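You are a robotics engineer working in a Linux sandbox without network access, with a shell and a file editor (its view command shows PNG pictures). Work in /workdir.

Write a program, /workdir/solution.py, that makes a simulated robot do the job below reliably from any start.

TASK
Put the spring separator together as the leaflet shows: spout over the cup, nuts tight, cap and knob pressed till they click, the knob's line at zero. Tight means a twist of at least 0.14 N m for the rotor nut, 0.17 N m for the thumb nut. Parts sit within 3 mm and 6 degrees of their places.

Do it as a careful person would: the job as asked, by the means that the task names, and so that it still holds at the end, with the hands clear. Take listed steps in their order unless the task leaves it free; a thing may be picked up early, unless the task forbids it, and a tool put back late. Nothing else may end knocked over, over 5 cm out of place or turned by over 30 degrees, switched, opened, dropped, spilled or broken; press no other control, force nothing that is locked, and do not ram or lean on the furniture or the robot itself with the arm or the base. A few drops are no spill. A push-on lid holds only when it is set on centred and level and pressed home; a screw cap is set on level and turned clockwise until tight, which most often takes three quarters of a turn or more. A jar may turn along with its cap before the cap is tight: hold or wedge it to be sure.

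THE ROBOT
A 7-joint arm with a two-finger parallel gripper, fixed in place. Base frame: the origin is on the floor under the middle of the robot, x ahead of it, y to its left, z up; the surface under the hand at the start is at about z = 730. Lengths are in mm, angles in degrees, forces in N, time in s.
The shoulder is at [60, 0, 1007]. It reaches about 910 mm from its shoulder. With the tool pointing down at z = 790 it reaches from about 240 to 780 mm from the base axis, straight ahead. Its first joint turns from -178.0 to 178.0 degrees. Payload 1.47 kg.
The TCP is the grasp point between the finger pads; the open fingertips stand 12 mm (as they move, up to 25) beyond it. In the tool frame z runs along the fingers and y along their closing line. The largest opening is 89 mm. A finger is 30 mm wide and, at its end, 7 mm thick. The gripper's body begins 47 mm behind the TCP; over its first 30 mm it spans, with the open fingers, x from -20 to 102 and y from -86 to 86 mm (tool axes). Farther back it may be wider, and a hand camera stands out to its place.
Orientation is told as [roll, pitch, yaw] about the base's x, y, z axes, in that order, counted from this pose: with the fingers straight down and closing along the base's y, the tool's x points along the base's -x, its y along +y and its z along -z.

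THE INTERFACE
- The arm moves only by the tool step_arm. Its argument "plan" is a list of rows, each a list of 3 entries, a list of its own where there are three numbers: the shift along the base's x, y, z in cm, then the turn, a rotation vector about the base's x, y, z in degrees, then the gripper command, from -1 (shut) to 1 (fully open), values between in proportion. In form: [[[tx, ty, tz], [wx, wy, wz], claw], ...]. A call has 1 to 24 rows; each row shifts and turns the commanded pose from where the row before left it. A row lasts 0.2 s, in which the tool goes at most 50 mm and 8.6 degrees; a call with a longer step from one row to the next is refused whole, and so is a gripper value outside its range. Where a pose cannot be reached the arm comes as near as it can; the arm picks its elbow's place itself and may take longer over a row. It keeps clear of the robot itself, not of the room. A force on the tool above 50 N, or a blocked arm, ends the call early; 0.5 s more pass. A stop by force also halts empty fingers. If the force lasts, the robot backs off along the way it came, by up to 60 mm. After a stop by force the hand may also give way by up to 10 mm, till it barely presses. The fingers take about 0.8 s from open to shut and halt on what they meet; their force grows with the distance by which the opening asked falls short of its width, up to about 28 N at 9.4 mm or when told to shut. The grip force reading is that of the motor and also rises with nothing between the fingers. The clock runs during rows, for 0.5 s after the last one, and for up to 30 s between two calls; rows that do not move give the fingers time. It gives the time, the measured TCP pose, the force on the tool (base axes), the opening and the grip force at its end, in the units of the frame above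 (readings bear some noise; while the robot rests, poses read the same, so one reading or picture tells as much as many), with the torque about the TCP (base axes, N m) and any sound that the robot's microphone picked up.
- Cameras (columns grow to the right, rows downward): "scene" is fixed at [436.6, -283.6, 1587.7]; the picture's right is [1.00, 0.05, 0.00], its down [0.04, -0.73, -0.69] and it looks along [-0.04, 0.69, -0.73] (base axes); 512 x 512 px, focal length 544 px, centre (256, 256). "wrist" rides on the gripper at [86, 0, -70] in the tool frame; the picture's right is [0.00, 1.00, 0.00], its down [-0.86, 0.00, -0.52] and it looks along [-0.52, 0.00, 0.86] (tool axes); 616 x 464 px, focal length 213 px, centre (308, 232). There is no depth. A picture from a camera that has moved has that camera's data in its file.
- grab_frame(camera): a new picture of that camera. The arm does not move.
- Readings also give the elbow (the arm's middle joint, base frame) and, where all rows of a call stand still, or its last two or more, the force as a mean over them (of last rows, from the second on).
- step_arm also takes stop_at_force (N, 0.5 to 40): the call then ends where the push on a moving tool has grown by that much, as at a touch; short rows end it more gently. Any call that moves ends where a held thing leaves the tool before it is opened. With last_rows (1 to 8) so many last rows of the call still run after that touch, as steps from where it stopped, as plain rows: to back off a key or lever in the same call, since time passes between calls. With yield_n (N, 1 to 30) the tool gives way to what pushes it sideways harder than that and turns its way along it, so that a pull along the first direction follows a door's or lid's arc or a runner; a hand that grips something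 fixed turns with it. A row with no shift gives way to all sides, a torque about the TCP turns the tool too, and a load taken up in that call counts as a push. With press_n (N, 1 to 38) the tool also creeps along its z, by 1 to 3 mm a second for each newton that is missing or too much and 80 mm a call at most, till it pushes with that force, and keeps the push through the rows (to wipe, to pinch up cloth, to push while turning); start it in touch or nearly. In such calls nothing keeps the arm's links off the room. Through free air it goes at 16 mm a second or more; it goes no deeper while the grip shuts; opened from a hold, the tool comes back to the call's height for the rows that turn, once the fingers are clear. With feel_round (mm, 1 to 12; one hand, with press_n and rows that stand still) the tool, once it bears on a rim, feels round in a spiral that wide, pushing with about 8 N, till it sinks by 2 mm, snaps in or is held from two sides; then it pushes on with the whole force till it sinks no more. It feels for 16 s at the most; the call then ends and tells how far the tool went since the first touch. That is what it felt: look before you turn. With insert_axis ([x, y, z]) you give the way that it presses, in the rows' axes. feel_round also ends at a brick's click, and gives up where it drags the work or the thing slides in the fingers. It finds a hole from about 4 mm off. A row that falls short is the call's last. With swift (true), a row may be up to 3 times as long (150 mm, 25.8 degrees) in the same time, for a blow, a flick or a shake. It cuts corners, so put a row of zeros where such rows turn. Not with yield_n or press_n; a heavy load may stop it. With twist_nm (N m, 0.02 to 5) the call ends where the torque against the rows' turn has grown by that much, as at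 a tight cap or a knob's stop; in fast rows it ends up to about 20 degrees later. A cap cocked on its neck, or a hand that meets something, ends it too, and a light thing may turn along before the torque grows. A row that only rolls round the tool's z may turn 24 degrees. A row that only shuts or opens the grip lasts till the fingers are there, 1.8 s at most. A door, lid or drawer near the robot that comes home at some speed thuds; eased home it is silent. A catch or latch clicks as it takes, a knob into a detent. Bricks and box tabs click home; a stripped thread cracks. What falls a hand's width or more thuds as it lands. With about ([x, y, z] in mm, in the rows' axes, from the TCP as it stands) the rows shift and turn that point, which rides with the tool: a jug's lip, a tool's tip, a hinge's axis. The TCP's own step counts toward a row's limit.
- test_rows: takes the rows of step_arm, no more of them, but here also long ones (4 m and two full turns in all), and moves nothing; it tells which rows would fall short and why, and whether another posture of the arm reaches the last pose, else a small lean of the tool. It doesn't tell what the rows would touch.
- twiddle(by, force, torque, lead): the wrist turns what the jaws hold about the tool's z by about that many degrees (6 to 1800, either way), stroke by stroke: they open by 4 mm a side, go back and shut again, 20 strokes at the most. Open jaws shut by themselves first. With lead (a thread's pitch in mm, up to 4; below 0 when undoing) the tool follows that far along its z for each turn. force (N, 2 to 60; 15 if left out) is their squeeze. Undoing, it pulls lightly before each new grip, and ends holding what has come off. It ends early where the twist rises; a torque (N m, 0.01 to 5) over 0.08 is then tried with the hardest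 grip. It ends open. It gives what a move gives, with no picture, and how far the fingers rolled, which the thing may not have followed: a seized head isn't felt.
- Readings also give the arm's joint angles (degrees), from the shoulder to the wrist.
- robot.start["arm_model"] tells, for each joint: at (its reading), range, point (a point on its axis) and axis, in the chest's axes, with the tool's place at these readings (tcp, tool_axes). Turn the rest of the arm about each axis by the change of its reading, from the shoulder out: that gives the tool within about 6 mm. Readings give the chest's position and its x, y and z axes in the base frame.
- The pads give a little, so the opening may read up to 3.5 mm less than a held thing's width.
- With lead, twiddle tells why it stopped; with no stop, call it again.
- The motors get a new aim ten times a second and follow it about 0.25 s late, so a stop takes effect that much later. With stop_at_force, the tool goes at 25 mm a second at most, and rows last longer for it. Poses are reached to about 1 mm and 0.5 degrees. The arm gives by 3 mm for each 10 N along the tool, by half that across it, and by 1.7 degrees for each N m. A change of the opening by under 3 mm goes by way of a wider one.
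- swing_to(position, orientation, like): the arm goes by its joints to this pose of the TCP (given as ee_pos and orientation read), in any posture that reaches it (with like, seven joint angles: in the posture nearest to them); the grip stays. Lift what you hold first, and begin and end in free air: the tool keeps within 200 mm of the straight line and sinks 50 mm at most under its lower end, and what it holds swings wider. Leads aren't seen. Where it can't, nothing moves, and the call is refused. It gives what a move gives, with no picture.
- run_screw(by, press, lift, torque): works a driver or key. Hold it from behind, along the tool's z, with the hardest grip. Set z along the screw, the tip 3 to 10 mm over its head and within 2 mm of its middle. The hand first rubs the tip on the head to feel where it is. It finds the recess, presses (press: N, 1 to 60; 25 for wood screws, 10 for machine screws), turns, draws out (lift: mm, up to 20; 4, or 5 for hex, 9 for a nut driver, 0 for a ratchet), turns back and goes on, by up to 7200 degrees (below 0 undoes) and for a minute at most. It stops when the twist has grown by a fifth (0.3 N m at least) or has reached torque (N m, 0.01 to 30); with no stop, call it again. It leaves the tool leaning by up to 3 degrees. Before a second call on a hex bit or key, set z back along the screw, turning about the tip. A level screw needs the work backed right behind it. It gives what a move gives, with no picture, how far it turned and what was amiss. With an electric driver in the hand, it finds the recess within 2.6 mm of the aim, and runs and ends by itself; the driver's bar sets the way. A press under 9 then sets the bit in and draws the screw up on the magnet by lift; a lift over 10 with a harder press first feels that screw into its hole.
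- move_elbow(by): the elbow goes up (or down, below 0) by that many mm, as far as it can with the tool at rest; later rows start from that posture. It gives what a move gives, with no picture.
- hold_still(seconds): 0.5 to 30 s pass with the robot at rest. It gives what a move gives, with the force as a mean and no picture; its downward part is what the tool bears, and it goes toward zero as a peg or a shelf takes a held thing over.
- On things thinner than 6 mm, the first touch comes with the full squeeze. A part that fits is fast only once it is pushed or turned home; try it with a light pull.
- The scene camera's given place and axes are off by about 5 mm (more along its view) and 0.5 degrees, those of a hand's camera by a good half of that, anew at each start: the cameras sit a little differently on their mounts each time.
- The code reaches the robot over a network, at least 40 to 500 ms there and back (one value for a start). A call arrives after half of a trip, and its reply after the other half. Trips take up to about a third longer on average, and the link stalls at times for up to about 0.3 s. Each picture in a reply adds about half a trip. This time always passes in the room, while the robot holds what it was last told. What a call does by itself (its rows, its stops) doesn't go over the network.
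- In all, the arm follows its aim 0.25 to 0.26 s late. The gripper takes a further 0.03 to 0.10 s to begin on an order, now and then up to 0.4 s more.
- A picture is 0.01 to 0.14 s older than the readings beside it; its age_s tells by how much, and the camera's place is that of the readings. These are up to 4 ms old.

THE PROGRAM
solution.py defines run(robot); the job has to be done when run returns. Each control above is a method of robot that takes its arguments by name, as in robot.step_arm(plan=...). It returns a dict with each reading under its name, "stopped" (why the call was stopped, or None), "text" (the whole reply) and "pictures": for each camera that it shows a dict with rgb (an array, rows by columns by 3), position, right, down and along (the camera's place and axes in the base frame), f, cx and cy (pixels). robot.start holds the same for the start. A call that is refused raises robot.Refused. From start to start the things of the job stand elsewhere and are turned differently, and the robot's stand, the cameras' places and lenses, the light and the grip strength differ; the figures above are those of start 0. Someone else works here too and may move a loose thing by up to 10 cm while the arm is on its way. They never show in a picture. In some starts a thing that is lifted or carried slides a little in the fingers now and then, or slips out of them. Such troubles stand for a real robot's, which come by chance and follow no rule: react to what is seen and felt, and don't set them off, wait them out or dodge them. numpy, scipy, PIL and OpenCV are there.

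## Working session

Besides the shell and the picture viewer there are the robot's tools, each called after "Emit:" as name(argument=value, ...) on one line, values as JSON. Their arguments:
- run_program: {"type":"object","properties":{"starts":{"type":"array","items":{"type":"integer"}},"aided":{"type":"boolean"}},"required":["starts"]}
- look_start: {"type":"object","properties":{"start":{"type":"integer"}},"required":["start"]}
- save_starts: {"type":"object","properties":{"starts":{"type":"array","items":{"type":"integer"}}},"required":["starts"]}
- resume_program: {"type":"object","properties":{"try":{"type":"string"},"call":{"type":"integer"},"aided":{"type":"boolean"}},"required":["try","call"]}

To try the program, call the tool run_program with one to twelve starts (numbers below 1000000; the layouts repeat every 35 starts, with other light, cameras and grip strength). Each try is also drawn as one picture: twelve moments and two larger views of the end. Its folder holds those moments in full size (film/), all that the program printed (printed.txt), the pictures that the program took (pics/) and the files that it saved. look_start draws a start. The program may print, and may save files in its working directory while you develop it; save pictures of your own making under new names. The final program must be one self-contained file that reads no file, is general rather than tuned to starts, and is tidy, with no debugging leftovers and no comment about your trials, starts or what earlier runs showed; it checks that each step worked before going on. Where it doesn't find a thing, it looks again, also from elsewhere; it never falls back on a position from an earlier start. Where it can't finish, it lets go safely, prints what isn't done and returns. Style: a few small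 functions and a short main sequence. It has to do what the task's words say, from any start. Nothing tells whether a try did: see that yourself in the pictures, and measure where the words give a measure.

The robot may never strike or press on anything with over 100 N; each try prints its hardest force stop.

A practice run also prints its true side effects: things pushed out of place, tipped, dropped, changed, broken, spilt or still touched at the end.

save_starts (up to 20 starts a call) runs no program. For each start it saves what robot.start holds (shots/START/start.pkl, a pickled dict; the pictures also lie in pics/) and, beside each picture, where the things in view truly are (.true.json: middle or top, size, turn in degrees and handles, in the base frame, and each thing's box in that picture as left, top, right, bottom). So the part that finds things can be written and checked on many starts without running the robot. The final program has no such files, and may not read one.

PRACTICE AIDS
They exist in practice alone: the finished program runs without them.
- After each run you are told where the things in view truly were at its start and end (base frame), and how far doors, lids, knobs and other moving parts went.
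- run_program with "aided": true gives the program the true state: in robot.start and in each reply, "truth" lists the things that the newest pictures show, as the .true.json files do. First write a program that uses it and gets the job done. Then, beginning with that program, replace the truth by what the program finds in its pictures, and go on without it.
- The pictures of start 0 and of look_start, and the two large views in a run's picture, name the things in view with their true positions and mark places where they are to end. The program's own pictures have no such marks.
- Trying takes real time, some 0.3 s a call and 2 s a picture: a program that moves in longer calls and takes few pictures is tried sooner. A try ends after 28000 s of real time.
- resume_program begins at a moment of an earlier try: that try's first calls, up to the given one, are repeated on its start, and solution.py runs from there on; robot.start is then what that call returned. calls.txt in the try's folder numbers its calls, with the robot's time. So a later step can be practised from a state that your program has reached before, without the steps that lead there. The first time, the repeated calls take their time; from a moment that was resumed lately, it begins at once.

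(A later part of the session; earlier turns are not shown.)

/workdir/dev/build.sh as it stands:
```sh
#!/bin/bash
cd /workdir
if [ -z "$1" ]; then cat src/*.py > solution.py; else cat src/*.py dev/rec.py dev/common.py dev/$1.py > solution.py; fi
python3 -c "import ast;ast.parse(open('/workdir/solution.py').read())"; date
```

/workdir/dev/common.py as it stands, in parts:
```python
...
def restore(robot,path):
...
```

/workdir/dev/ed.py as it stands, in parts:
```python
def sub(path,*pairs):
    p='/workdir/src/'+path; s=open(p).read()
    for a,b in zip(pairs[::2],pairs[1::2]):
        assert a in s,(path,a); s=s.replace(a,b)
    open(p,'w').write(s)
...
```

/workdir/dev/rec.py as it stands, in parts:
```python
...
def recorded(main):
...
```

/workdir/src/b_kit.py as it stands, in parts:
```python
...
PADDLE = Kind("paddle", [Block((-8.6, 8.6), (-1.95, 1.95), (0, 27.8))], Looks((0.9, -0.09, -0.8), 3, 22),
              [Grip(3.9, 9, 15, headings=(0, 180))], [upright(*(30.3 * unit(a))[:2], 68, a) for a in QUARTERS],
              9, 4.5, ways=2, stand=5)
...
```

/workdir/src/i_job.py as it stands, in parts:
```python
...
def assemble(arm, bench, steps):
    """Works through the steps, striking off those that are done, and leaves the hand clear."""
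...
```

```bash
cd /workdir; cat src/d_finding* src/e_arm* src/f_plan*
```

```text
# ---------------------------------------------------------------- finding things on the table

CELL = 1.5


class Chart:
    """Views laid onto level planes round the base; an edge that truly lies at a level shows sharply there."""

    def __init__(self, views, base):
        self.views, self.base, self.levels, self.tints = views, base, {}, []
        self.spots = carry_points(base, np.dstack(np.meshgrid(np.arange(-480, 430, CELL), np.arange(-340, 280, CELL), 0)))
        for view in views:
            logs = np.log(view.image + 8)
            uv = view.pixels(self.spots[30:-70:8, 70:-60:8].reshape(-1, 3))
            logs -= np.median(view.sample(uv[view.sees(uv)], logs), 0)
            self.tints.append(np.dstack([logs[..., 0] - logs[..., 1], logs[..., 2] - logs[..., 1], logs[..., 1]]))

    def samples(self, points):
        """Each view's tints at the points, and their weights: the steeper the look, the greater."""
        for view, tints in zip(self.views, self.tints):
            uv, rays = view.pixels(points), view.camera[:3, 3] - points
            weight = view.sees(uv) * np.maximum(rays[..., 2] / norm(rays, axis=-1), 0) ** 3
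            yield view.sample(uv, tints, cv2.INTER_LINEAR), weight[..., None].astype(np.float32)

    def tints_at(self, points):
        samples = list(self.samples(points))
        return sum(tints * weight for tints, weight in samples) / (sum(weight for _, weight in samples) + 1e-6)

    def edges_at(self, z):
        """The edges at this height, as vectors at twice the angle of their normals."""
        if z not in self.levels:
            edges, total = 0, 0.15
            for tints, weight in self.samples(self.spots + UP * z):
                x, y = cv2.Sobel(tints, -1, 1, 0), cv2.Sobel(tints, -1, 0, 1)
                doubled = np.dstack([(x * x - y * y).sum(2), 2 * (x * y).sum(2)])
                edges += weight * doubled / ((x * x + y * y).sum(2, keepdims=True) + 0.3)
                total += weight
            self.levels[z] = edges / total
        return self.levels[z]

    def votes(self, edges):
        """How well these level edges match with their origin at each spot."""
        votes = 0
        for z in np.unique(edges[:, 2]):
            x, y, _, along_x, along_y, _ = edges[edges[:, 2] == z].T
            half = int(max(abs(x).max(), abs(y).max()) / CELL) + 1
            kernel = np.zeros((2, 2 * half + 1, 2 * half + 1))
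            rows, columns = np.round(np.array([y, x]) / CELL).astype(int) + half
            kernel[:, rows, columns] = along_y ** 2 - along_x ** 2, -2 * along_x * along_y
            votes += sum(cv2.filter2D(self.edges_at(z)[..., k], -1, kernel[k], borderType=cv2.BORDER_CONSTANT)
                         for k in (0, 1))
        return votes / len(edges)

    def likely_spots(self, kind):
        """Where a part of this kind may stand, by its tint and its circles; the likeliest first."""
        looks, eye = kind.looks, np.array([0, 0.01, 3000])
        disc = cv2.getStructuringElement(cv2.MORPH_ELLIPSE, (2 * int(looks.radius / CELL) + 1,) * 2)
        tints = cv2.filter2D(self.tints_at(self.spots + UP * (kind.stand + looks.height)), -1, disc / disc.sum())
        value = np.exp(-0.5 * (((tints - looks.tint) / (0.25, 0.25, 0.5)) ** 2).sum(2))
        rounds = [solid for solid in kind.shape if isinstance(solid, Round) and not solid.at.any()]
        if rounds:
            rims = edges_of(rounds, eye)
            value *= self.votes(rims[(abs(rims[:, 5]) < 0.01) & (rims[:, 2] > 1) & ~hidden_by(rounds, rims[:, :3], eye)])
        peaks = (value == cv2.dilate(value, np.ones((15, 15)))) & (value > max(0.1, 0.3 * value.max()))
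        return self.spots[peaks][np.argsort(-value[peaks])][:8]

    def turned_to_mark(self, kind, T):
        """The pose turned to where the part's mark shows best, and how clearly it shows there."""
        points = np.array([carry_points(T @ upright(0, 0, 0, angle), kind.looks.mark) for angle in range(360)])
        value = self.tints_at(points).mean(1) @ kind.looks.mark_tint
        value -= (np.roll(value, 35) + np.roll(value, -35)) / 2
        return T @ upright(0, 0, 0, value.argmax()), value.max()

    def leaflet(self):
        """Points on the leaflet that leans behind the base, found by its straight foot; none if it isn't near."""
        best = (0.4, np.zeros((0, 3)))
        behind = carry_points(inv(self.base), self.spots)[..., 1] > 85
        for yaw in np.arange(-20, 20.1, 1):
            votes = self.votes(line(-215 * unit(yaw) + UP * 5, 215 * unit(yaw) + UP * 5)) * behind
            if votes.max() > best[0]:
                foot = self.spots[np.unravel_index(votes.argmax(), votes.shape)]
                best = votes.max(), carry_points(upright(*foot, yaw_of(self.base) + yaw), LEAFLET - 8 * Y)
        return best[1]


@dataclass(eq=False)
class Part:
    kind: Kind
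    pose: np.ndarray
    score: float


def loose_spread(kind, reach):
    return reach, reach, 0, 0, 0, 8 * (kind.ways < 24)


def identify(chart, kind, spot, screens):
    """How well a part of this kind fits what stands at the spot."""
    views = sorted(chart.views, key=lambda view: (not view.sees(view.pixels([spot]))[0], norm(view.camera[:3, 3] - spot)))[:4]
    T = upright(*spot[:2], TABLE_Z + kind.stand)
    if kind.looks.mark:
        T = fit(kind.shape[:1], T, views, (3, 3, 0, 0, 0, 0), screens=screens).pose
        T, clearness = chart.turned_to_mark(kind, T)
        if clearness < 0.33:
            return Fit(T)
    elif kind.ways < 24:
        T = max((fit(kind.shape, T @ upright(0, 0, 0, yaw), views[:2], loose_spread(kind, 3), (2, 1))
                 for yaw in range(0, 360 // kind.ways, 12)), key=lambda found: found.score).pose
    found = fit(kind.shape, T, views, loose_spread(kind, 3), (2, 1, 0.7), screens)
    dbg('identify', kind.name, carry_points(inv(chart.base), found.pose[:3, 3]), found.score)
    return found


def find_parts(chart, wanted):
    """The loose parts that the chart shows, of each kind as many as are wanted at most."""
    def vacant(spot):
        x, y, _ = carry_points(inv(chart.base), spot)
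        return (abs(x) > 90 or not -140 < y < 68) and all(
            apart(part.pose, pose(spot)) > part.kind.looks.radius + 10 for part in parts)

    parts = []
    for kind in filter(wanted.count, PLAINEST_FIRST):
        screens = [(BASE, chart.base)] + [(part.kind.shape, part.pose) for part in parts]
        fits = [identify(chart, kind, spot, screens) for spot in filter(vacant, chart.likely_spots(kind))]
        for found in sorted(fits, key=lambda found: -found.score):
            if found.score > 0.15 and vacant(found.pose[:3, 3]) and sum(part.kind is kind for part in parts) < wanted.count(kind):
                parts.append(Part(kind, found.pose, found.score))
    return parts


# ---------------------------------------------------------------- the arm

FULL_GAP = 89.2
MAX_TWIST = 150
ROW_TIME = 0.2
GIVE = 0.15
STILL = (np.zeros(3), np.zeros(3))


class Arm:
    def __init__(self, robot):
        self.robot, self.claw, self.mount, self.held = robot, 1.0, np.eye(4), None
        self.snapped = False
        self.take(robot.start)
        self.aim = self.tool
        model = robot.start["arm_model"]
        joints = np.array(model["point"])
        self.shoulder = np.array(robot.start["chest position"]) + joints[1]
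        self.span = norm(joints[3] - joints[1]) + norm(joints[5] - joints[3])
        hand, along = np.array(model["tcp"]) - joints[5], np.array(model["axis"][6])
        self.hand_length, self.wrist_offset = abs(hand @ along), norm(np.cross(hand, along))

    def take(self, reading):
        self.reading, self.gap = reading, reading["finger_gap"]
        for sound in re.findall("snap|pop", " ".join(re.findall("heard: (.*)", reading.get("text", "")))):
            self.snapped = sound == "snap"
        axes = Rotation.from_euler("xyz", reading["orientation"], degrees=True).as_matrix()
        self.tool = pose(reading["ee_pos"], axes @ TOOL_DOWN)
        return reading

    def look(self):
        view = View(self.robot.grab_frame(camera="wrist")["pictures"]["wrist"], self.mount, self.gap)
        self.tool = view.tool
        return view

    def bearing(self, place):
        return np.degrees(np.arctan2(*(place - self.shoulder)[1::-1]))

    def twist(self, T):
        return wrap(yaw_of(T) - self.bearing(T[:3, 3]))

    def slack(self, T):
        """How much farther the arm could stretch at this pose."""
        flange = T[:3, 3] - self.hand_length * T[:3, 2] - self.shoulder
        return self.span - np.hypot(flange @ T[:3, 2], norm(np.cross(flange, T[:3, 2])) - self.wrist_offset)

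    def reaches(self, T, margin):
        return margin < self.slack(T) < 440 and abs(self.twist(T)) < MAX_TWIST

    def within_reach(self, T):
        """The pose itself, or the same place with the tool leaning outward as far as it must."""
        outward = unit(self.bearing(T[:3, 3]))
        while self.slack(T) < 4:
            if T[:3, 2] @ outward < 0.8:
                T = pose(T[:3, 3], turn(np.cross(outward, UP), 0.5) @ T[:3, :3])
            else:
                T = pose(-3 * outward) @ T
        return T

    def pointing_at(self, point, distance, twist=0, lean=0):
        """A pose from which the tool points at a spot, leaning outward as far as the reach needs."""
        bearing = self.bearing(point)
        for lean in range(lean, 61, 4):
            axes = turn(unit(bearing - 90), lean) @ tool_pose(point, bearing + twist)[:3, :3]
            T = pose(point - distance * axes[:, 2], axes)
            if self.slack(T) > 15:
                break
        return self.within_reach(T)

    def arc(self, A, B):
        """Poses from A to B that swing round the shoulder and never wind the wrist past its stop."""
        def polar(T):
            yaw = yaw_of(T)
            lean = Rotation.from_matrix(turn(UP, -yaw - 180) @ T[:3, :3] @ TOOL_DOWN).as_rotvec(degrees=True)
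            return np.r_[self.bearing(T[:3, 3]), norm((T[:3, 3] - self.shoulder)[:2]), T[2, 3], self.twist(T), lean]

        a, b = polar(A), polar(B)
        path = []
        for bearing, radius, z, twist, *lean in np.linspace(a, b, 13):
            place = np.r_[(self.shoulder + radius * unit(bearing))[:2], z]
            path.append(self.within_reach(pose(place, turn(UP, bearing + twist + 180) @ turn(lean, 1) @ TOOL_DOWN)))
        return path

    def step(self, rows, **options):
        """Runs rows of (shift in mm, rotation vector), in as many calls as it takes."""
        plan = [[[float(v) / 10 for v in shift], [float(v) for v in spin], self.claw] for shift, spin in rows]
        try:
            for first in range(0, len(plan), 24):
                if self.take(self.robot.step_arm(plan=plan[first:first + 24], **options))["stopped"]:
                    break
        except self.robot.Refused as refusal:
            raise Trouble(f"a move was refused ({refusal})") from refusal
        return self.reading

    def unloaded(self):
        """Where the tool would be if the force on it were taken away."""
        force, along = np.array(self.reading["contact_force"]), self.tool[:3, 2]
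        return self.tool[:3, 3] - GIVE * (force + along * (force @ along))

    def follow(self, path, speed=150, spin_rate=41.5, settle=2, **options):
        """Goes through the poses at up to speed (mm/s) and spin_rate (degrees/s); tells whether it got to the last.

        The hand comes to rest at random round the commanded pose, so the aim only leans toward each reading.
        """
        rows, last = [], self.aim
        for T in path:
            shift, spin = T[:3, 3] - last[:3, 3], rotation_between(last, T)
            count = max(1, int(np.ceil(max(norm(shift) / speed, norm(spin) / spin_rate) / ROW_TIME)))
            rows += [(shift / count, spin / count)] * count
            last = T
        stopped = self.step(rows + [STILL] * settle, **options)["stopped"]
        miss, spin = self.unloaded() - last[:3, 3], rotation_between(last, self.tool)
        if stopped and norm(shift) > 1:
            last = pose(shift * (miss @ shift) / (shift @ shift)) @ last
            miss = self.unloaded() - last[:3, 3]
        trust = 1 if norm(miss) > 2.5 or norm(spin) > 1.5 else 0.35
        self.aim = pose(last[:3, 3] + trust * miss, turn(spin, trust) @ last[:3, :3])
        return not stopped

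    def approach(self, T, speed=25, force=5):
        """Goes straight to the pose and tells whether it got there without a touch."""
        return self.follow([self.within_reach(T)], speed, stop_at_force=force)

    def open_to(self, gap):
        self.claw = float(np.clip(2 * gap / FULL_GAP - 1, -1, 1))
        self.step([STILL])

    def raise_elbow(self):
        """Brings the elbow back over the line from shoulder to hand, if it has wandered to the side."""
        wrist = self.tool[:3, 3] - self.hand_length * self.tool[:3, 2]
        if abs((self.reading["elbow"] - self.shoulder) @ unit(self.bearing(wrist) + 90)) > 25:
            self.take(self.robot.move_elbow(by=100))


# ---------------------------------------------------------------- choosing a hold

LEANS = (0, 4, 8, 12, 16, 20, 26, 32, 38, 44, 50)


def hand_boxes(gap):
    """The hand as boxes in the tool frame: body, wrist, stalk, camera and the fingers' sections."""
    half, tip = gap / 2, fingertip(gap)
    boxes = [((-21, 24), (-57, 57), (-130, -47)), ((-57, 45), (-45, 45), (-330, -88)),
             ((24, 70), (-8, 8), (-110, -76)), ((66, 104), (-17, 17), (-110, -52))]
    for thick, start, end in ((7, 0, 21), (13, 21, 43), (18, 43, 55), (30, 55, 66), (46, 66, 100)):
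        boxes += [((-15, 15), y, (tip - end, tip - start)) for y in ((half, half + thick), (-half - thick, -half))]
    return np.array(boxes).transpose(2, 0, 1)[:, :, None]


def clearance(tool, gap, points):
    P = carry_points(inv(tool), points)
    P = P[(abs(P[:, 0] - 23) < 95) & (abs(P[:, 1]) < 105) & (P[:, 2] < 40)]
    low, high = hand_boxes(gap)
    beyond = np.maximum(low - P, P - high)
    return (norm(np.maximum(beyond, 0), axis=2) + np.minimum(beyond.max(2), 0)).min(initial=99)


def hold_of(kind, grip, heading, lean):
    """The tool's pose in the part's frame.

    A leaning finger holds near its lower corner; on a wall, the middle of its covered face lies on the wall's tangent.
    """
    axes = tool_pose((0, 0, 0), heading, lean)[:3, :3]
    sin, cos = np.sin(np.radians(lean)), np.cos(np.radians(lean))
    ahead = min(10, lean / 2) * cos
    if grip.side:
        depth = kind.looks.height - grip.low
        ahead = depth * sin / cos / 2 + max(0, 15 * cos - depth * cos / (2 * sin + 1e-6))
    tip = grip.side * axes[:, 1] + ahead * unit(heading) + UP * (grip.low + 15 * sin)
    return pose(tip - fingertip(grip.width) * axes[:, 2], axes)


def ease(arm, tool, rise, grip, obstacles):
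    """How comfortably the hand stands at this pose and above it; minus infinity where it cannot."""
    if not (arm.reaches(tool, -5) and arm.reaches(raised(tool, rise), -5)):
        return -np.inf
    room = clearance(tool, grip.width + grip.spare, obstacles)
    strain = max(0, 9 - min(arm.slack(tool), arm.slack(raised(tool, rise))))
    return 5 * np.log(min(room, 12)) - abs(arm.twist(tool)) / 40 - 1.2 * strain if room > 0.5 else -np.inf


@dataclass
class Move:
    grip: Grip
    hold: np.ndarray
    goal: np.ndarray


def plan_move(arm, part, goals, obstacles, ways):
    """The best hold with which the part can be taken and set at one of the goals, or None."""
    kind, best = part.kind, (-np.inf, None)
    swings = (0, -30, -60) if kind.thread else (0,)
    for lean, grip in product(LEANS, kind.grips):
        if best[0] > 25 - 0.6 * lean:
            break
        holds = {heading: hold_of(kind, grip, heading, lean) for heading in grip.headings}
        take = {heading: ease(arm, part.pose @ hold, 15, grip, obstacles) for heading, hold in holds.items()}
        if max(take.values()) == -np.inf:
            continue
        for goal in goals:
            put = {heading: min(ease(arm, goal @ upright(0, 0, 0, spin) @ hold, kind.sink, grip, obstacles)
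                                for spin in swings) for heading, hold in holds.items()}
            for first, last in product(holds, holds):
                value = take[first] + put[last] - 0.6 * lean
                if (last - first) % (360 // ways) == 0 and value > best[0]:
                    best = value, Move(grip, holds[first], goal @ upright(0, 0, 0, last - first))
    return best[1]
```

```bash
cd /workdir; cat src/g_bench* src/h_handling*
```

```text
# ---------------------------------------------------------------- keeping track of the bench

LOOKOUTS = ((0, -220), (-280, -200), (-280, 20), (260, 40), (260, -190))


class Bench:
    """Where the base and the parts are believed to be."""

    def __init__(self, base):
        self.base, self.loose, self.built, self.fixtures = base, [], [], []
        self.leaflet, self.stands = np.zeros((0, 3)), []

    def wanted(self):
        """The kinds of the parts that are not yet on the machine."""
        built = [part.kind for part in self.built]
        return [kind for kind in LEAFLET_ORDER for _ in kind.seats[built.count(kind):]]

    def move_base(self, T):
        for part in self.built:
            part.pose = T @ inv(self.base) @ part.pose
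        self.base = T

    def shapes(self, but=None):
        return [(BASE, self.base), *self.fixtures,
                *((part.kind.shape, part.pose) for part in self.built + self.loose if part is not but)]

    def skins(self, but=None):
        return np.vstack([carry_points(T, skin_of(shape)) for shape, T in self.shapes(but)])

    def obstacles(self, but=None):
        return np.vstack([self.skins(but), self.leaflet])

    def free_spots(self, part):
        """Places where other parts once stood, or between them, with room enough for this one."""
        room = norm(skin_of(part.kind.shape)[:, :2], axis=1).max() + 15
        obstacles = self.obstacles(part)[:, :2]
        spots = {tuple(((a + b) / 50).round() * 25) for a, b in product(self.stands, self.stands)}
        return [spot for spot in spots if norm(obstacles - spot, axis=1).min() > room
                and not BASE[0].inside(carry_points(inv(self.base), (*spot, TABLE_Z + 5)))]


def travel(arm, bench, target, held=None):
    """Goes over everything to above the target."""
    low = [(x, 0, 25) for x in (-15, 15)]
    if held:
        low = np.vstack([low, carry_points(inv(held.hold), skin_of(held.part.kind.shape))])
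    ceiling = bench.skins(held and held.part)[:, 2].max() + 18
    start, end = (raised(T, max(0, ceiling - carry_points(T, low)[:, 2].min())) for T in (arm.aim, target))
    arm.raise_elbow()
    if not arm.follow(arm.arc(start, end), speed=200):
        raise Trouble(f"the arm was stopped on its way ({arm.reading['stopped']})")


def look_at(arm, bench, point, distance=215, twist=0, lean=16):
    """A view of a point that is given in the base's frame."""
    T = arm.pointing_at(carry_points(bench.base, point), distance, twist, lean)
    travel(arm, bench, T)
    return arm.look()


def track_base(bench, view, screens=()):
    """Follows the base if the view shows that it has shifted; tells whether it is in sight at all."""
    found = fit(BASE, bench.base, [view], (3, 3, 0, 0, 0, 2), (3, 1.5, 0.7), [*bench.shapes()[1:], *screens])
    dbg('base', (inv(bench.base) @ found.pose)[:2, 3], yaw_of(inv(bench.base) @ found.pose), found.score, found.points)
    if found.score > 0.22 and found.points > 60 and (
            apart(found.pose, bench.base) > 0.8 or abs(yaw_of(inv(bench.base) @ found.pose)) > 0.6):
        bench.move_base(found.pose)
    return found.score > 0.18 or found.points < 60


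def find_base(arm, bench):
    for twist in (0, 70, -70):
        view = look_at(arm, bench, (0, 0, 30), 230, twist)
        if not track_base(bench, view):
            guess = guess_base(view)
            if guess is None:
                continue
            bench.move_base(fit(BASE, guess, [view], blurs=(6, 3, 1.5, 0.7)).pose)
        if track_base(bench, view):
            return view
    raise Trouble("the base is not to be seen")


def look_round(arm, bench, twist=0):
    return [look_at(arm, bench, (x, y, 0), twist=twist) for x, y in LOOKOUTS]


def take_stock(arm, bench, views):
    """Finds the parts that are still on the table; while some are missing, looks again from elsewhere."""
    wanted, stuck = bench.wanted(), [part for part in bench.loose if part.pose[2, 3] > TABLE_Z + 10]
    for part in stuck:
        wanted.remove(part.kind)
    for twist in (70, -70, None):
        chart = Chart(views, bench.base)
        found = find_parts(chart, wanted)
        if len(found) == len(wanted) or twist is None:
            break
        views = views + look_round(arm, bench, twist)
    bench.loose = stuck + found
    paddles = [part.pose for part in found if part.kind is PADDLE]
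    if len(paddles) == len(PADDLE.seats):
        bench.fixtures = [(PADDLE_REST, upright(*np.mean(paddles, 0)[:2, 3], TABLE_Z, yaw_of(paddles[0])))]
    bench.leaflet = chart.leaflet()
    bench.stands += [part.pose[:2, 3] for part in found]


def survey(arm):
    """Finds the base and the parts, and on the base learns how the hand's camera sits on its mount."""
    base = guess_base(View(arm.robot.start["pictures"]["scene"]))
    bench = Bench(upright(*arm.tool[:2, 3], TABLE_Z) if base is None else base)
    view = look_at(arm, bench, (0, 0, 30), 230)
    base = guess_base(view)
    if base is not None:
        bench.base = fit(BASE, base, [view], blurs=(6, 3, 1.5, 0.7)).pose
    views = [view if track_base(bench, view) else find_base(arm, bench)]
    views += [look_at(arm, bench, (0, -30, 40), 165, twist, lean=0) for twist in (135, 45, -45, -135)]
    views += look_round(arm, bench)
    found = fit(BASE, bench.base, views, (8, 8, 0, 0, 0, 3), (5, 3, 1.5, 0.7, 0.7), mount_spread=(2.5,) * 3 + (0.4,) * 3)
    dbg('calib', found.pose[:3, 3], yaw_of(found.pose), found.score, found.mount[:3, 3], rotation_between(np.eye(4), found.mount))
    bench.base, arm.mount = found.pose, found.mount
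    for view in views:
        view.camera = view.camera @ found.mount
    take_stock(arm, bench, views)
    return bench


# ---------------------------------------------------------------- handling one part

HOPS = [(1.2 * x, y, 0) for x, y in sorted(
    ((0.9 * (i + j % 2 / 2), 0.8 * j) for i in range(-4, 5) for j in range(-2, 3)), key=lambda p: np.hypot(p[0], 1.4 * p[1]))][:27]


@dataclass
class Held:
    """A part between the fingers; hold is the tool's pose in the part's frame."""
    part: Part
    grip: Grip
    hold: np.ndarray


def sight_part(bench, part, view):
    starts = [part.pose @ pose(X * shift) for shift in (0, -6, 6)]
    found = best_fit(part.kind.shape, starts, [view], loose_spread(part.kind, 3), screens=bench.shapes(part))
    dbg('see', part.kind.name, (inv(part.pose) @ found.pose)[:2, 3], yaw_of(inv(part.pose) @ found.pose), found.score, part.score, found.points)
    if found.score < 0.4 * part.score:
        bench.loose = [other for other in bench.loose if other is not part]
        raise Trouble("it is not where it was")
    part.pose = found.pose


def grasp(arm, bench, part, move):
    """Comes down on the part, looking twice on the way, and shuts the fingers on it."""
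    kind, grip = part.kind, move.grip
    arm.open_to(grip.width + grip.spare)
    travel(arm, bench, part.pose @ move.hold)
    for height in (skin_of(kind.shape)[:, 2].max() - grip.low + 10, 0):
        sight_part(bench, part, arm.look())
        if not arm.approach(raised(part.pose @ move.hold, height)):
            raise Trouble("the hand touched something on its way to it")
    arm.open_to(0)
    dbg('gap', arm.gap, grip.width)
    if not -2.5 < arm.gap - grip.width < 3:
        raise Trouble("the fingers missed it")
    view = arm.look()
    hold = inv(part.pose) @ view.tool
    held = Held(part, grip, hold @ pose(Y * (inv(hold) @ move.hold)[1, 3]))
    if grip.side:
        refit_hold(held, view, (0.5, 0.5, 0.5, 1.5, 1.5, 5))
    elif kind.ways < 24 and kind is not PADDLE:
        held.hold = inv(fit(kind.shape, view.tool @ inv(held.hold), [view], (0.5, 0.5, 0, 0, 0, 3)).pose) @ view.tool
    return held


def refit_hold(held, view, spread, screens=()):
    """Fits the held part's pose; spread is given at the pads, along and about the tool's axes."""
    found = fit(held.part.kind.shape, view.tool @ inv(held.hold), [view], spread, (3, 2, 1, 0.7), screens,
                frame=view.tool @ pose(UP * (fingertip(held.grip.width) - 5)))
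    dbg('refit', (inv(view.tool) @ found.pose)[:3, 3] - inv(held.hold)[:3, 3], rotation_between(inv(held.hold), inv(view.tool) @ found.pose), found.score, found.points)
    held.hold = inv(found.pose) @ view.tool


def watch_hold(arm, held, view, screens):
    """Checks that the part is still held and follows it if it has slid.

    One picture tells little along the line of sight, so that is left alone unless a slide shows across it.
    """
    kind = held.part.kind
    if arm.gap < held.grip.width - 2.7:
        raise Trouble("it has slipped out")
    believed = view.tool @ inv(held.hold)
    sight = carry_points(believed, UP * kind.looks.height) - view.camera[:3, 3]
    sight, closing = sight / norm(sight), view.tool[:3, 1]
    across = np.cross(closing, sight) / norm(np.cross(closing, sight))
    frame = pose(carry_points(view.tool, UP * (fingertip(held.grip.width) - 5)), np.c_[across, np.cross(sight, across), sight])
    found = fit(kind.shape, believed, [view], (4, 0.5, 0, 0, 0, 0), (3, 2, 1, 0.7), screens, frame)
    slide = norm(found.pose[:3, 3] - believed[:3, 3])
    dbg('slide', (inv(frame) @ found.pose @ inv(believed) @ frame)[:2, 3], found.score, found.points)
    if kind is not PADDLE and slide < 1:
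        held.hold = inv(found.pose) @ view.tool
    if slide > 1 or held.grip.side:
        refit_hold(held, view, (3, 0.5, 3, 0.5 + bool(held.grip.side), 3, 2 * (kind.ways < 24)), screens)


def bring_over(arm, bench, held, goal, height):
    """Carries the part to that height above the goal, which is given in the base's frame."""
    if not arm.approach(raised(arm.aim, 12), force=10):
        raise Trouble("it did not come up")
    travel(arm, bench, bench.base @ goal @ held.hold, held)
    arm.snapped = False
    for above in (8, 2):
        view = arm.look()
        watch_hold(arm, held, view, bench.shapes(held.part))
        dbg_truth(arm, bench, held)
        if not track_base(bench, view, [(held.part.kind.shape, view.tool @ inv(held.hold))]):
            raise Trouble("the base is not where it was")
        if not arm.approach(raised(bench.base @ goal @ held.hold, height + above)):
            raise Trouble("it touched something on its way down")


def lower(arm, target):
    """Goes gently down to a little below the target and tells how far above it the hand came to rest."""
    while arm.aim[2, 3] > target[2, 3] - 3:
        if not arm.approach(raised(target, max(arm.aim[2, 3] - target[2, 3] - 24, -5)), speed=6, force=3.5):
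            break
    return arm.tool[2, 3] - target[2, 3]


def insert(arm, target, play):
    """Lowers the held part till the tool is at the target, or till the part is held from several sides.

    Where the part bears on a rim, it hops round till it goes in.
    """
    aim, rim, knocks = target, np.inf, 0
    while knocks < 3:
        height = lower(arm, aim)
        dbg('lowered', height, (inv(target) @ arm.tool)[:2, 3])
        if height < play:
            return
        if height < rim - 1.5:
            rim, middle, hops, knocks = height, aim, iter(HOPS), 0
        hop = next(hops, None)
        if hop is None:
            raise Trouble("it does not go in")
        aim = pose(turn(UP, yaw_of(target)) @ hop) @ middle
        arm.follow([raised(arm.aim, 1.5), raised(aim, height + 1.5)], speed=10)
        knocks += norm(arm.reading["contact_force"][:2]) > 3.5


def press_home(arm, grip, target):
    """Presses the part down till it snaps; before each harder try the fingers take a fresh hold at the target."""
    for force in (14, 22, 30):
        if not arm.snapped:
            arm.approach(raised(arm.aim, -3 - 0.3 * force), speed=4, force=force)
        if arm.snapped:
            return
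        arm.open_to(grip.width + grip.spare)
        arm.follow([target], speed=20)
        arm.open_to(0)
    raise Trouble("it does not snap home")


def let_go(arm, grip):
    arm.open_to(grip.width + grip.spare)
    arm.approach(raised(arm.aim, 35))


def fit_at_seat(bench, part, views):
    """Fits the part to what stands on its seat or is caught above it."""
    starts = [raised(part.pose, height) for height in (0, 4, 8, part.kind.sink)]
    spread = (0.7, 0.7, 3, 1, 1, 8 * (part.kind.ways < 24))
    found = best_fit(part.kind.shape, starts, views, spread, screens=bench.shapes(part))
    dbg('SEATED', part.kind.name, (inv(part.pose) @ found.pose)[:3, 3], yaw_of(inv(part.pose) @ found.pose), tilt_of(found.pose), found.score, part.score, found.points)
    return found


def sits_right(part, found):
    off = inv(part.pose) @ found.pose
    return (found.points > 10 and found.score > 0.45 * part.score
            and norm(off[:3, 3]) < 2.7 and max(tilt_of(off), abs(yaw_of(off))) < 4)


def look_at_seat(arm, bench, part):
    return [look_at(arm, bench, carry_points(inv(bench.base), part.pose[:3, 3]), 120, twist, 0) for twist in (60, -60)]


def check_seated(arm, bench, part):
    """Makes sure that the part is where it was put; in doubt, looks from two more sides."""
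    views = [arm.look()]
    dbg_truth(arm, bench, part)
    if not sits_right(part, fit_at_seat(bench, part, views)):
        found = fit_at_seat(bench, part, views + look_at_seat(arm, bench, part))
        if not sits_right(part, found):
            part.pose = found.pose
            raise Trouble("it does not sit right")
    if part.kind.snap and not arm.snapped:
        raise Trouble("it has come off again")


# ---------------------------------------------------------------- nuts

STROKE = 240
SNUG, AMPLE = 0.12, 0.25


class Nut:
    """A held nut on its thread; the hand swings round it, clockwise as the angle falls.

    left is how far the nut is still above its seat, going by the turns made.
    """

    def __init__(self, arm, move, left, obstacles):
        self.arm, self.grip, self.axis, self.left = arm, move.grip, move.goal[:3, 3], left
        self.home = self.start = move.goal @ move.hold
        high, low = (self.limit(way, obstacles) for way in (1, -1))
        self.last = max(low, min(0, high - STROKE, -STROKE / 2 - arm.twist(self.home)))
        self.first = min(high, self.last + STROKE)
        self.angle, self.start = 0.0, raised(arm.aim, -left)
        dbg('range', self.first, self.last)

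    def tool_at(self, angle, left):
        return pose(self.axis + UP * max(left, -0.3)) @ upright(0, 0, 0, angle) @ pose(-self.axis) @ self.start

    def limit(self, way, obstacles):
        for angle in way * np.arange(0, 300, 5.0):
            T = self.tool_at(angle + 5 * way, 0)
            if not self.arm.reaches(raised(T, self.left), 4) or clearance(T, self.grip.width + 7, obstacles) < 0.5:
                break
        return angle

    def swing(self, angle, step, lead=PITCH, **options):
        """Swings the hand to the angle by rows of that step, sinking by lead for each turn."""
        before, middle = self.angle, (self.angle + angle) / 2
        turns = np.linspace(0, before - angle, 2 + int(abs(before - angle) / step))[1:]
        free = self.arm.follow([self.tool_at(before - t, self.left - lead * t / 360) for t in turns],
                               spin_rate=(step + 1.5) / ROW_TIME, settle=0, swift=step > 7, **options)
        self.angle = middle + wrap(yaw_of(self.arm.tool) - yaw_of(self.start) - middle)
        self.left -= lead * (before - self.angle) / 360
        return free

    def regrip(self):
        self.arm.open_to(self.grip.width + 7)
        self.start = self.home
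        self.swing(self.first, 22, lead=0)
        self.arm.open_to(0)

    def run_down(self, height):
        """Screws on, stroke by stroke, till the nut is at that height or snug."""
        while self.swing(max(self.last, self.angle - 360 * (self.left - height) / PITCH), 15, twist_nm=SNUG):
            if self.left < height + 0.05:
                break
            self.regrip()
        dbg('left', self.left)

    def bears(self, twist):
        """Turns on by small steps; tells whether the nut bore amply more than the twist, or it and the fingers slipped."""
        twists = [0.0]
        while self.angle - 6 > self.last and len(twists) < (15 if max(twists) > 0.1 else 5):
            self.swing(self.angle - 6, 6.5)
            lever = (self.arm.tool[:3, 3] - self.axis) / 1000
            twists.append(self.arm.reading["wrist_torque"][2] + np.cross(lever, self.arm.reading["contact_force"])[2])
            dbg('twist', twists[-1])
            if min(twists[-2:]) > AMPLE or max(twists) > max(twist + 0.03, twists[-1] + 0.09):
                return True
        return False
```

```bash
cd /workdir; cat src/i_job*; cat dev/rec.py dev/common.py dev/full.py dev/s.sh dev/ed.py dev/lib.py; ls dev runs
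```

```text
# ---------------------------------------------------------------- the job

TRIES = 5


def set_down(arm, bench, held, spot):
    """Stands the held part at a pose on the table."""
    bring_over(arm, bench, held, inv(bench.base) @ spot, held.part.kind.stand + 4)
    arm.held = None
    insert(arm, spot @ held.hold, play=3)
    let_go(arm, held.grip)
    held.part.pose = spot


def bring_nearer(arm, bench, part):
    """Moves a part that no one hold can take to its seat to where the hand has more choice."""
    spots = sorted(bench.free_spots(part),
                   key=lambda spot: abs(norm(spot - arm.shoulder[:2]) - 520) + 0.2 * norm(spot - part.pose[:2, 3]))
    move = plan_move(arm, part, [upright(*spot, TABLE_Z) for spot in spots[:3]], bench.obstacles(part), ways=24)
    if move is None:
        raise Trouble("it is out of the hand's reach")
    arm.held = grasp(arm, bench, part, move)
    set_down(arm, bench, arm.held, move.goal)


def find_at_seat(arm, bench, kind, seat):
    """A part that is nowhere on the table may have dropped onto its seat."""
    part = Part(kind, bench.base @ seat, 0.5)
    found = fit_at_seat(bench, part, look_at_seat(arm, bench, part))
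    if found.score < 0.3:
        raise Trouble("it is nowhere to be seen")
    bench.loose.append(Part(kind, found.pose, found.score))
    return bench.loose[-1:]


def choose_move(arm, bench, kind, seat):
    """A loose part of this kind and the move that takes it to the seat."""
    parts = [part for part in bench.loose if part.kind is kind] or find_at_seat(arm, bench, kind, seat)
    for moved in (False, True):
        for part in parts:
            move = plan_move(arm, part, [bench.base @ seat], bench.obstacles(part), kind.ways)
            if move:
                dbg('PLAN', kind.name, tilt_of(move.hold), move.grip.side, yaw_of(move.hold), arm.twist(part.pose @ move.hold), arm.twist(move.goal @ move.hold))
                return part, move
        if not moved:
            bring_nearer(arm, bench, parts[0])
    raise Trouble("no hold takes it to its seat")


def fit_part(arm, bench, kind, seat):
    """Sets a part of this kind on the seat. A nut stops a turn short of it, or it would tip what it clamps."""
    part, move = choose_move(arm, bench, kind, seat)
    goal = inv(bench.base) @ move.goal
    held = arm.held = grasp(arm, bench, part, move)
    if apart(part.pose, move.goal) > 4:
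        bring_over(arm, bench, held, goal, kind.sink)
    else:
        arm.approach(raised(move.goal @ held.hold, max(0, part.pose[2, 3] - move.goal[2, 3])))
    move.goal = bench.base @ goal
    insert(arm, raised(move.goal @ held.hold, kind.thread + kind.snap), kind.play)
    part.pose, arm.held = raised(move.goal, PITCH * bool(kind.thread)), None
    if kind.snap:
        press_home(arm, move.grip, raised(move.goal @ move.hold, kind.snap))
    if kind.thread:
        Nut(arm, move, kind.thread, bench.obstacles(part)).run_down(PITCH)
    let_go(arm, move.grip)
    check_seated(arm, bench, part)
    bench.loose.remove(part)
    bench.built.append(part)


def tighten(arm, bench, kind, seat):
    """Turns the nut on this seat till it is tight."""
    part = min((part for part in bench.built if part.kind is kind), key=lambda part: apart(part.pose, bench.base @ seat))
    move = plan_move(arm, part, [bench.base @ seat], bench.obstacles(part), kind.ways)
    if move is None:
        raise Trouble("it is out of the hand's reach")
    left = part.pose[2, 3] - move.goal[2, 3]
    part.pose = raised(move.goal, left)
    dbg('PLAN tighten', kind.name, tilt_of(move.hold), arm.twist(move.goal @ move.hold))
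    grasp(arm, bench, part, move)
    part.pose = move.goal = raised(part.pose, -left)
    nut = Nut(arm, move, left, bench.obstacles(part))
    while nut.left > -4:
        nut.run_down(-4)
        nut.regrip()
        if nut.bears(kind.tight):
            let_go(arm, move.grip)
            return check_seated(arm, bench, part)
    raise Trouble("it does not get tight")


def leaflet_steps():
    """The steps in their order; of two nuts the first is tightened once more after the second."""
    for kind in LEAFLET_ORDER:
        yield from ((fit_part, kind, seat) for seat in kind.seats)
        if kind.thread:
            yield from ((tighten, kind, seat) for seat in kind.seats + kind.seats[:-1])


def clear_hand(arm, bench):
    """Puts back what the hand still holds and lifts it clear."""
    held, arm.held = arm.held, None
    if held and arm.gap > held.grip.width - 2.7:
        arm.approach(raised(arm.aim, held.part.kind.sink), force=10)
        try:
            return set_down(arm, bench, held, held.part.pose)
        except Trouble:
            lower(arm, raised(arm.aim, -250))
    arm.open_to(arm.gap + 8)
    arm.approach(raised(arm.aim, 35))


def attempt(arm, bench, step, kind, seat):
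    """Tries a step, after each mishap with a fresh look at everything; tells whether it worked."""
    for tries in range(TRIES):
        try:
            if tries:
                clear_hand(arm, bench)
                take_stock(arm, bench, [find_base(arm, bench)] + look_round(arm, bench))
            step(arm, bench, kind, seat)
            return True
        except Trouble as trouble:
            print(f"{kind.name}: {trouble}")
            dbg('TROUBLE', trouble)
    return False


def assemble(arm, bench, steps):
    """Works through the steps, striking off those that are done, and leaves the hand clear."""
    while steps and attempt(arm, bench, *steps[0]):
        steps.pop(0)
        dbg_checkpoint(arm, bench, steps)
    clear_hand(arm, bench)
    look_at(arm, bench, (0, -60, 120))


def run(robot):
    arm, steps = Arm(robot), list(leaflet_steps())
    try:
        bench = survey(arm)
        dbg_checkpoint(arm, bench, steps)
        assemble(arm, bench, steps)
    except Trouble as trouble:
        print(trouble)
    undone = [f"{'tighten' if step is tighten else 'fit'} the {kind.name}" for step, kind, _ in steps]
    print("not done: " + ", ".join(undone) if undone else "the separator is together")


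# ---- development recorder
import pickle as _pickle, time as _time, traceback as _tb, builtins as _bi
_LOG = []
_CUT = "; the commanded pose now lies on the row's line, as far along as the tool got"
_OUT = open('dbg.txt', 'w')
def dbg(*a):
    _OUT.write(' '.join(str(np.round(x, 2).tolist()) if isinstance(x, (np.ndarray, float)) else str(x) for x in a) + '\n'); _OUT.flush()
class Rec:
    def __init__(s, robot):
        s.robot, s.start, s.Refused, s.n, s.pics = robot, robot.start, robot.Refused, 0, 0
        s.truth, s.offset = robot.start.get('truth'), 0
    def __getattr__(s, name):
        def call(**kw):
            r = getattr(s.robot, name)(**kw); s.n += 1
            e = {k: v for k, v in r.items() if k != 'pictures'}
            e.update(call=name, n=s.n, args=kw)
            if r.get('pictures'):
                s.pics += 1; p = list(r['pictures'].values())[0]
                e['pic'] = {**p, 'rgb': cv2.imencode('.jpg', p['rgb'], [cv2.IMWRITE_JPEG_QUALITY, 97, cv2.IMWRITE_JPEG_SAMPLING_FACTOR, cv2.IMWRITE_JPEG_SAMPLING_FACTOR_444])[1]}
                s.truth = r.get('truth')
                dbg(f'   #{s.n} picture')
            elif name != 'test_rows':
                known = ('time_s','ee_pos','orientation','contact_force','mean force','wrist_torque','finger_gap','grasp_force','joint angles','elbow','joints allow','chest')
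                extra = ' | '.join(l for l in r['text'].split('\n') if not l.startswith(known))
                o = {k: (v if not isinstance(v, float) else round(v, 2)) for k, v in kw.items() if k not in ('plan', 'position', 'orientation', 'like')}
                dbg(f"   #{s.n} {name if name != 'step_arm' else len(kw['plan'])} {o or ''} t{r['time_s']} p{r['ee_pos']} y{r['orientation'][2]:.0f} F{r.get('mean force', r['contact_force'])} M{r['wrist_torque']} g{r['finger_gap']}/{r['grasp_force']} j3={r['joint angles'][2]:.0f} {extra.replace('the force on the tool changed by as much as was asked','FORCE').replace(_CUT,'')}")
            _LOG.append(e)
            return r
        return call
def recorded(main):
    def run(robot):
        t = _time.time()
        try:
            main(Rec(robot))
        except Exception:
            print(_tb.format_exc()[-900:]); dbg(_tb.format_exc())
        _pickle.dump(_LOG, open('rec.pkl', 'wb'))
        dbg('real', _time.time() - t, 'cpu', _time.process_time())
    return run
NAMES={'speed knob':KNOB,'catch cup':CUP,'spacer ring':SPACER,'rotor':ROTOR,'rotor nut':ROTOR_NUT,'rotor paddle':PADDLE,'liner ring':LINER,'separator drum':DRUM,'drum lid':LID,'thumb nut':THUMB_NUT,'hopper':HOPPER,'hopper cap':CAP}
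def true_pose(t):
    T=upright(*t['centre'][:2],t['foot_top_z'][0],t['yaw'])
    if t['name']=='separator drum': T=T@pose((0,21.5,0))
    return T
def dbg_truth(arm,bench,x):
    held=isinstance(x,Held); part=x.part if held else x
    P=arm.tool@inv(x.hold) if held else part.pose
    c=[t for t in (arm.robot.truth or []) if NAMES.get(t['name']) is part.kind]
    if c:
        t=min(c,key=lambda t:norm(true_pose(t)[:3,3]-P[:3,3])); T=true_pose(t)
        F=turn(UP,-yaw_of(arm.tool)) if held else inv(bench.base)[:3,:3]
        dbg('   truth-belief' if held else '   TRUTH-seat',F@(T[:3,3]-P[:3,3]),'yaw',round(wrap(t['yaw']-yaw_of(P),360/part.kind.ways),1) if part.kind.ways<24 else '','tilt',t['tilt'],round(tilt_of(P),1))
def dbg_checkpoint(arm,bench,steps):
    pk=lambda L:[(LEAFLET_ORDER.index(p.kind),p.pose,p.score) for p in L]
    k=len(list(leaflet_steps()))-len(steps)
    dbg('CHECKPOINT',k,'call',arm.robot.n+arm.robot.offset,'t',arm.reading['time_s'])
    _pickle.dump(dict(n=arm.robot.n+arm.robot.offset,base=bench.base,mount=arm.mount,claw=arm.claw,step=k,loose=pk(bench.loose),built=pk(bench.built),leaflet=bench.leaflet,stands=bench.stands,fix=[T for _,T in bench.fixtures],model=arm.robot.start['arm_model']),open(f'state_{k}.pkl','wb'))
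def restore(robot,path):
    s=_pickle.load(open(path,'rb')); robot.start.setdefault('arm_model',s['model']); robot.offset=s['n']
    arm=Arm(robot); arm.mount,arm.claw=s['mount'],s['claw']; bench=Bench(s['base'])
    un=lambda L:[Part(LEAFLET_ORDER[k],T,d) for k,T,d in L]
    bench.loose=un(s['loose']); bench.leaflet,bench.stands=s['leaflet'],s['stands']
    bench.fixtures=[(PADDLE_REST,T) for T in s['fix']]; steps=list(leaflet_steps())
    if 'step' in s: bench.built=un(s['built']); return arm,bench,steps[s['step']:]
    done=[x for x in steps if x[0] is fit_part][:s['done']]
    bench.built=[Part(k,bench.base@seat,.5) for _,k,seat in done]
    nxt=[i for i,x in enumerate(steps) if x[0] is fit_part][s['done']]
    return arm,bench,steps[nxt:]
run=recorded(run)
#!/bin/bash
# summary of a run: s.sh 012_start0 [from-regex] [to-regex]
grep -v "^   #\|^identify\|^base\|^gap\|^calib" /workdir/runs/$1/dbg.txt | awk -v a="${2:-.}" -v b="${3:-NEVER}" '$0~a{p=1} p&&$0~b{print;exit} p' | sed 's/, /,/g; s/   truth-belief/TB/; s/lowered/L/; s/CHECKPOINT/CP/' | awk '{ if ($1=="PLAN"||$1=="TROUBLE"||$1=="SEATED") printf "\n"; printf "%s | ", $0 } END {print ""}'

def sub(path,*pairs):
    p='/workdir/src/'+path; s=open(p).read()
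    for a,b in zip(pairs[::2],pairs[1::2]):
        assert a in s,(path,a); s=s.replace(a,b)
    open(p,'w').write(s)
def cut(path,a,b,new):
    p='/workdir/src/'+path; s=open(p).read(); i=s.index(a); j=s.index(b,i) if b else len(s)
    open(p,'w').write(s[:i]+new+s[j:])
import glob,pickle,json,sys
def dbg(*a): pass
dbg_truth=dbg_checkpoint=dbg
exec(''.join(open(f).read() for f in sorted(glob.glob('/workdir/src/*.py'))))
from vw import sheet,crop,load,pic
def truth(i):
    t={}
    for c in ['scene','wrist']:
        for x in json.load(open(f'/workdir/shots/{i%35}/pics/000_{c}.true.json'))['things']: t[(x['name'],tuple(x['centre']))]=x
    return list(t.values())
def overlay(view,items,s=1,screens=()):
    im=cv2.resize(view.image.astype(np.uint8),None,fx=s,fy=s,interpolation=cv2.INTER_CUBIC)
    for sh,T in items:
        P,n=visible_edges(sh,T,view,view.camera,screens)
        for p in view.pixels(carry_points(T,P)): cv2.circle(im,tuple(((p+.5)*s*16-8).astype(int)),int(8*max(1,s*.5)),(0,255,0),-1,cv2.LINE_AA,4)
    return im
def rec(run):
    L=pickle.load(open(glob.glob(f'/workdir/runs/{run}*/rec.pkl')[0],'rb'))
    for e in L:
        if 'pic' in e: e['pic']['rgb']=cv2.imdecode(e['pic']['rgb'],1)
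    return L
def views_of(L,mount=np.eye(4)):
    V=[];gap=89.
    for e in L:
        gap=e.get('finger_gap',gap)
        if 'pic' in e:
            v=View(e['pic'],mount,gap if e['args']['camera']=='wrist' else None); v.n=e['n']; v.truth=e.get('truth'); V.append(v)
    return V
def state(run,k): return pickle.load(open(glob.glob(f'/workdir/runs/{run}*/state_{k}.pkl')[0],'rb'))
dev:
base0.pkl
bases.pkl
build.sh
common.py
core0.py
data.py
det.py
det2.py
det3.py
e4.py
e5.py
e6.py
e7.py
ed.py
err.py
err2.py
explore1.py
explore2.py
explore3.py
full.py
kn.py
lib.py
lib0.py
m1.py
m2.py
m3.py
m4.py
m5.py
meas.py
plan_test.py
rec.py
s.sh
seat_test.py
t1.py
tune.py
vis0.py
vw.py

runs:
003_start1
004_start0
005_start0
006_start0
007_start11
007_start12
007_start16
007_start19
007_start2
007_start21
007_start25
007_start26
007_start30
007_start31
007_start34
007_start5
008_start0
009_start0
010_start0
010_start11
010_start2
010_start34
011_start11
011_start34
012_start0
012_start11
012_start2
012_start34
```

```bash
cd /workdir/dev; cat > /tmp/ed1.py <<'EOF'
from ed import *
sub('h_handling.py',
'''    spread = (0.7, 0.7, 3, 1, 1, 8 * (part.kind.ways < 24))
''','''    spread = (0.7, 0.7, 3, 0, 0, 0) if part.kind is PADDLE else (0.7, 0.7, 3, 1, 1, 8 * (part.kind.ways < 24))
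''',
'norm(off[:3, 3]) < 2.7','norm(off[:3, 3]) < 2.9')
EOF
PYTHONPATH=. python3 /tmp/ed1.py; cd ..; grep CHECKPOINT runs/012_start2/dbg.txt runs/012_start0/dbg.txt; tail -1 runs/012_start0/dbg.txt; ls runs/012_start2; cat dev/e7.py
cat > dev/r1.py <<'EOF'
def main(robot):
    arm,bench,steps=restore(robot,'/workdir/runs/012_start2/state_4.pkl')
    assemble(arm,bench,steps[:3])
run=recorded(main)
EOF
dev/build.sh r1
```

```text
runs/012_start2/dbg.txt:CHECKPOINT 0 call 26
runs/012_start2/dbg.txt:CHECKPOINT 1 call 76
runs/012_start2/dbg.txt:CHECKPOINT 2 call 97
runs/012_start2/dbg.txt:CHECKPOINT 3 call 118
runs/012_start2/dbg.txt:CHECKPOINT 4 call 140
runs/012_start2/dbg.txt:CHECKPOINT 5 call 243
runs/012_start0/dbg.txt:CHECKPOINT 0 call 29
runs/012_start0/dbg.txt:CHECKPOINT 1 call 52
runs/012_start0/dbg.txt:CHECKPOINT 2 call 72
runs/012_start0/dbg.txt:CHECKPOINT 3 call 93
runs/012_start0/dbg.txt:CHECKPOINT 4 call 140
runs/012_start0/dbg.txt:CHECKPOINT 5 call 268
runs/012_start0/dbg.txt:CHECKPOINT 6 call 287
runs/012_start0/dbg.txt:CHECKPOINT 7 call 306
runs/012_start0/dbg.txt:CHECKPOINT 8 call 325
runs/012_start0/dbg.txt:CHECKPOINT 9 call 439
runs/012_start0/dbg.txt:CHECKPOINT 10 call 461
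runs/012_start0/dbg.txt:CHECKPOINT 11 call 481
runs/012_start0/dbg.txt:CHECKPOINT 12 call 502
runs/012_start0/dbg.txt:CHECKPOINT 13 call 689
real 1971.95 cpu 92.26
calls.txt
dbg.txt
film
film.png
pics
printed.txt
rec.pkl
solution.py
state_0.pkl
state_1.pkl
state_2.pkl
state_3.pkl
state_4.pkl
state_5.pkl
def main(robot):
    arm=Arm(robot); base=guess_base(View(robot.start["pictures"]["scene"])); bench=Bench(base)
    T=arm.pointing_at(carry_points(base,(0,-100,0)),200,30,0)
    travel(arm,bench,T); arm.follow([T])
    rng=np.random.default_rng(1)
    v=arm.look()
    def go(tag,rows,**o):
        nonlocal v
        r=arm.step(rows,**o); w=arm.look(); d=sum(np.array(x[0]) for x in rows)
        dbg('X',tag,'cmd',d,'err',w.tool[:3,3]-v.tool[:3,3]-d,'rot',rotation_between(v.tool,w.tool),'read',np.array(r['ee_pos'])-w.tool[:3,3]); v=w
    for k in range(3): go('still',[STILL]*2)
    for k in range(8): go('tiny',[(rng.normal(0,.3,3),np.zeros(3))]+[STILL]*2)
    for k in range(8): go('small',[(rng.normal(0,1,3),np.zeros(3))]+[STILL]*2)
    for k in range(6): go('small0',[(rng.normal(0,1,3),np.zeros(3))])
    for k in range(6): go('down',[(np.array([0,0,-1.2]),np.zeros(3))]*8,stop_at_force=4)
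    for k in range(6): go('updown',[(np.array([0,0,2.]),np.zeros(3))]*2+[(np.array([0,0,-1.]),np.zeros(3))]*4)
    for k in range(6): go('big',[(np.array([0,0,10.]),np.zeros(3))]*1+[STILL]*2)
    for k in range(4): go('tinyrot',[(np.zeros(3),rng.normal(0,.3,3))]+[STILL]*2)
run=recorded(main)
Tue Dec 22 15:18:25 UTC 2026
```

Emit:
resume_program(try="012_start2", call=140, aided=true)

```text
start 2: the program ran to its end; ended at 546 s after 121 calls; force stops 0; side effects: none; picture: runs/013_start2/film.png
truly, at the start (base frame, mm): spacer ring middle [309.0, 622.0, 735.0], turned -44.0 degrees; rotor middle [330.0, 429.0, 743.0], turned -138.0 degrees; rotor paddle middle [394.0, 360.0, 749.0], turned 27.0 degrees; rotor paddle middle [408.0, 332.0, 749.0], turned 27.0 degrees; rotor paddle middle [423.0, 303.0, 749.0], turned 27.0 degrees; rotor paddle middle [437.0, 275.0, 749.0], turned 27.0 degrees; liner ring middle [118.0, 704.0, 750.0], turned 87.0 degrees; catch cup middle [464.0, 398.0, 750.0], turned -44.0 degrees; separator drum middle [342.0, 759.0, 774.0], turned -60.0 degrees; drum lid middle [678.0, 514.0, 744.0], turned -26.0 degrees; hopper middle [625.0, 378.0, 756.0], turned -42.0 degrees; rotor nut middle [182.0, 563.0, 741.0], turned 63.0 degrees; thumb nut middle [515.0, 436.0, 738.0], turned -25.0 degrees; thumb nut middle [555.0, 414.0, 738.0], turned -33.0 degrees; hopper cap middle [526.0, 325.0, 742.0], turned -34.0 degrees; speed knob middle [589.0, 281.0, 738.0], turned 169.0 degrees
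truly, at the end (base frame, mm): rotor middle [474.0, 594.0, 806.0], turned -133.0 degrees; rotor paddle middle [395.0, 359.0, 749.0], turned 26.0 degrees; rotor paddle middle [410.0, 330.0, 749.0], turned 26.0 degrees; rotor paddle middle [496.0, 574.0, 812.0], turned -45.0 degrees; rotor paddle middle [438.0, 273.0, 749.0], turned 26.0 degrees; liner ring middle [118.0, 704.0, 750.0], turned 87.0 degrees; catch cup middle [401.0, 521.0, 767.0], turned -29.0 degrees; separator drum middle [342.0, 759.0, 774.0], turned -60.0 degrees; drum lid middle [678.0, 514.0, 744.0], turned -26.0 degrees; hopper middle [625.0, 378.0, 756.0], turned -42.0 degrees; rotor nut middle [474.0, 594.0, 830.0], turned 63.0 degrees; thumb nut middle [515.0, 436.0, 738.0], turned -25.0 degrees; thumb nut middle [555.0, 414.0, 738.0], turned -33.0 degrees; hopper cap middle [526.0, 325.0, 742.0], turned -34.0 degrees; speed knob middle [442.0, 478.0, 755.0], turned -45.0 degrees; separator base middle [448.0, 569.0, 808.0], turned -45.0 degrees
```

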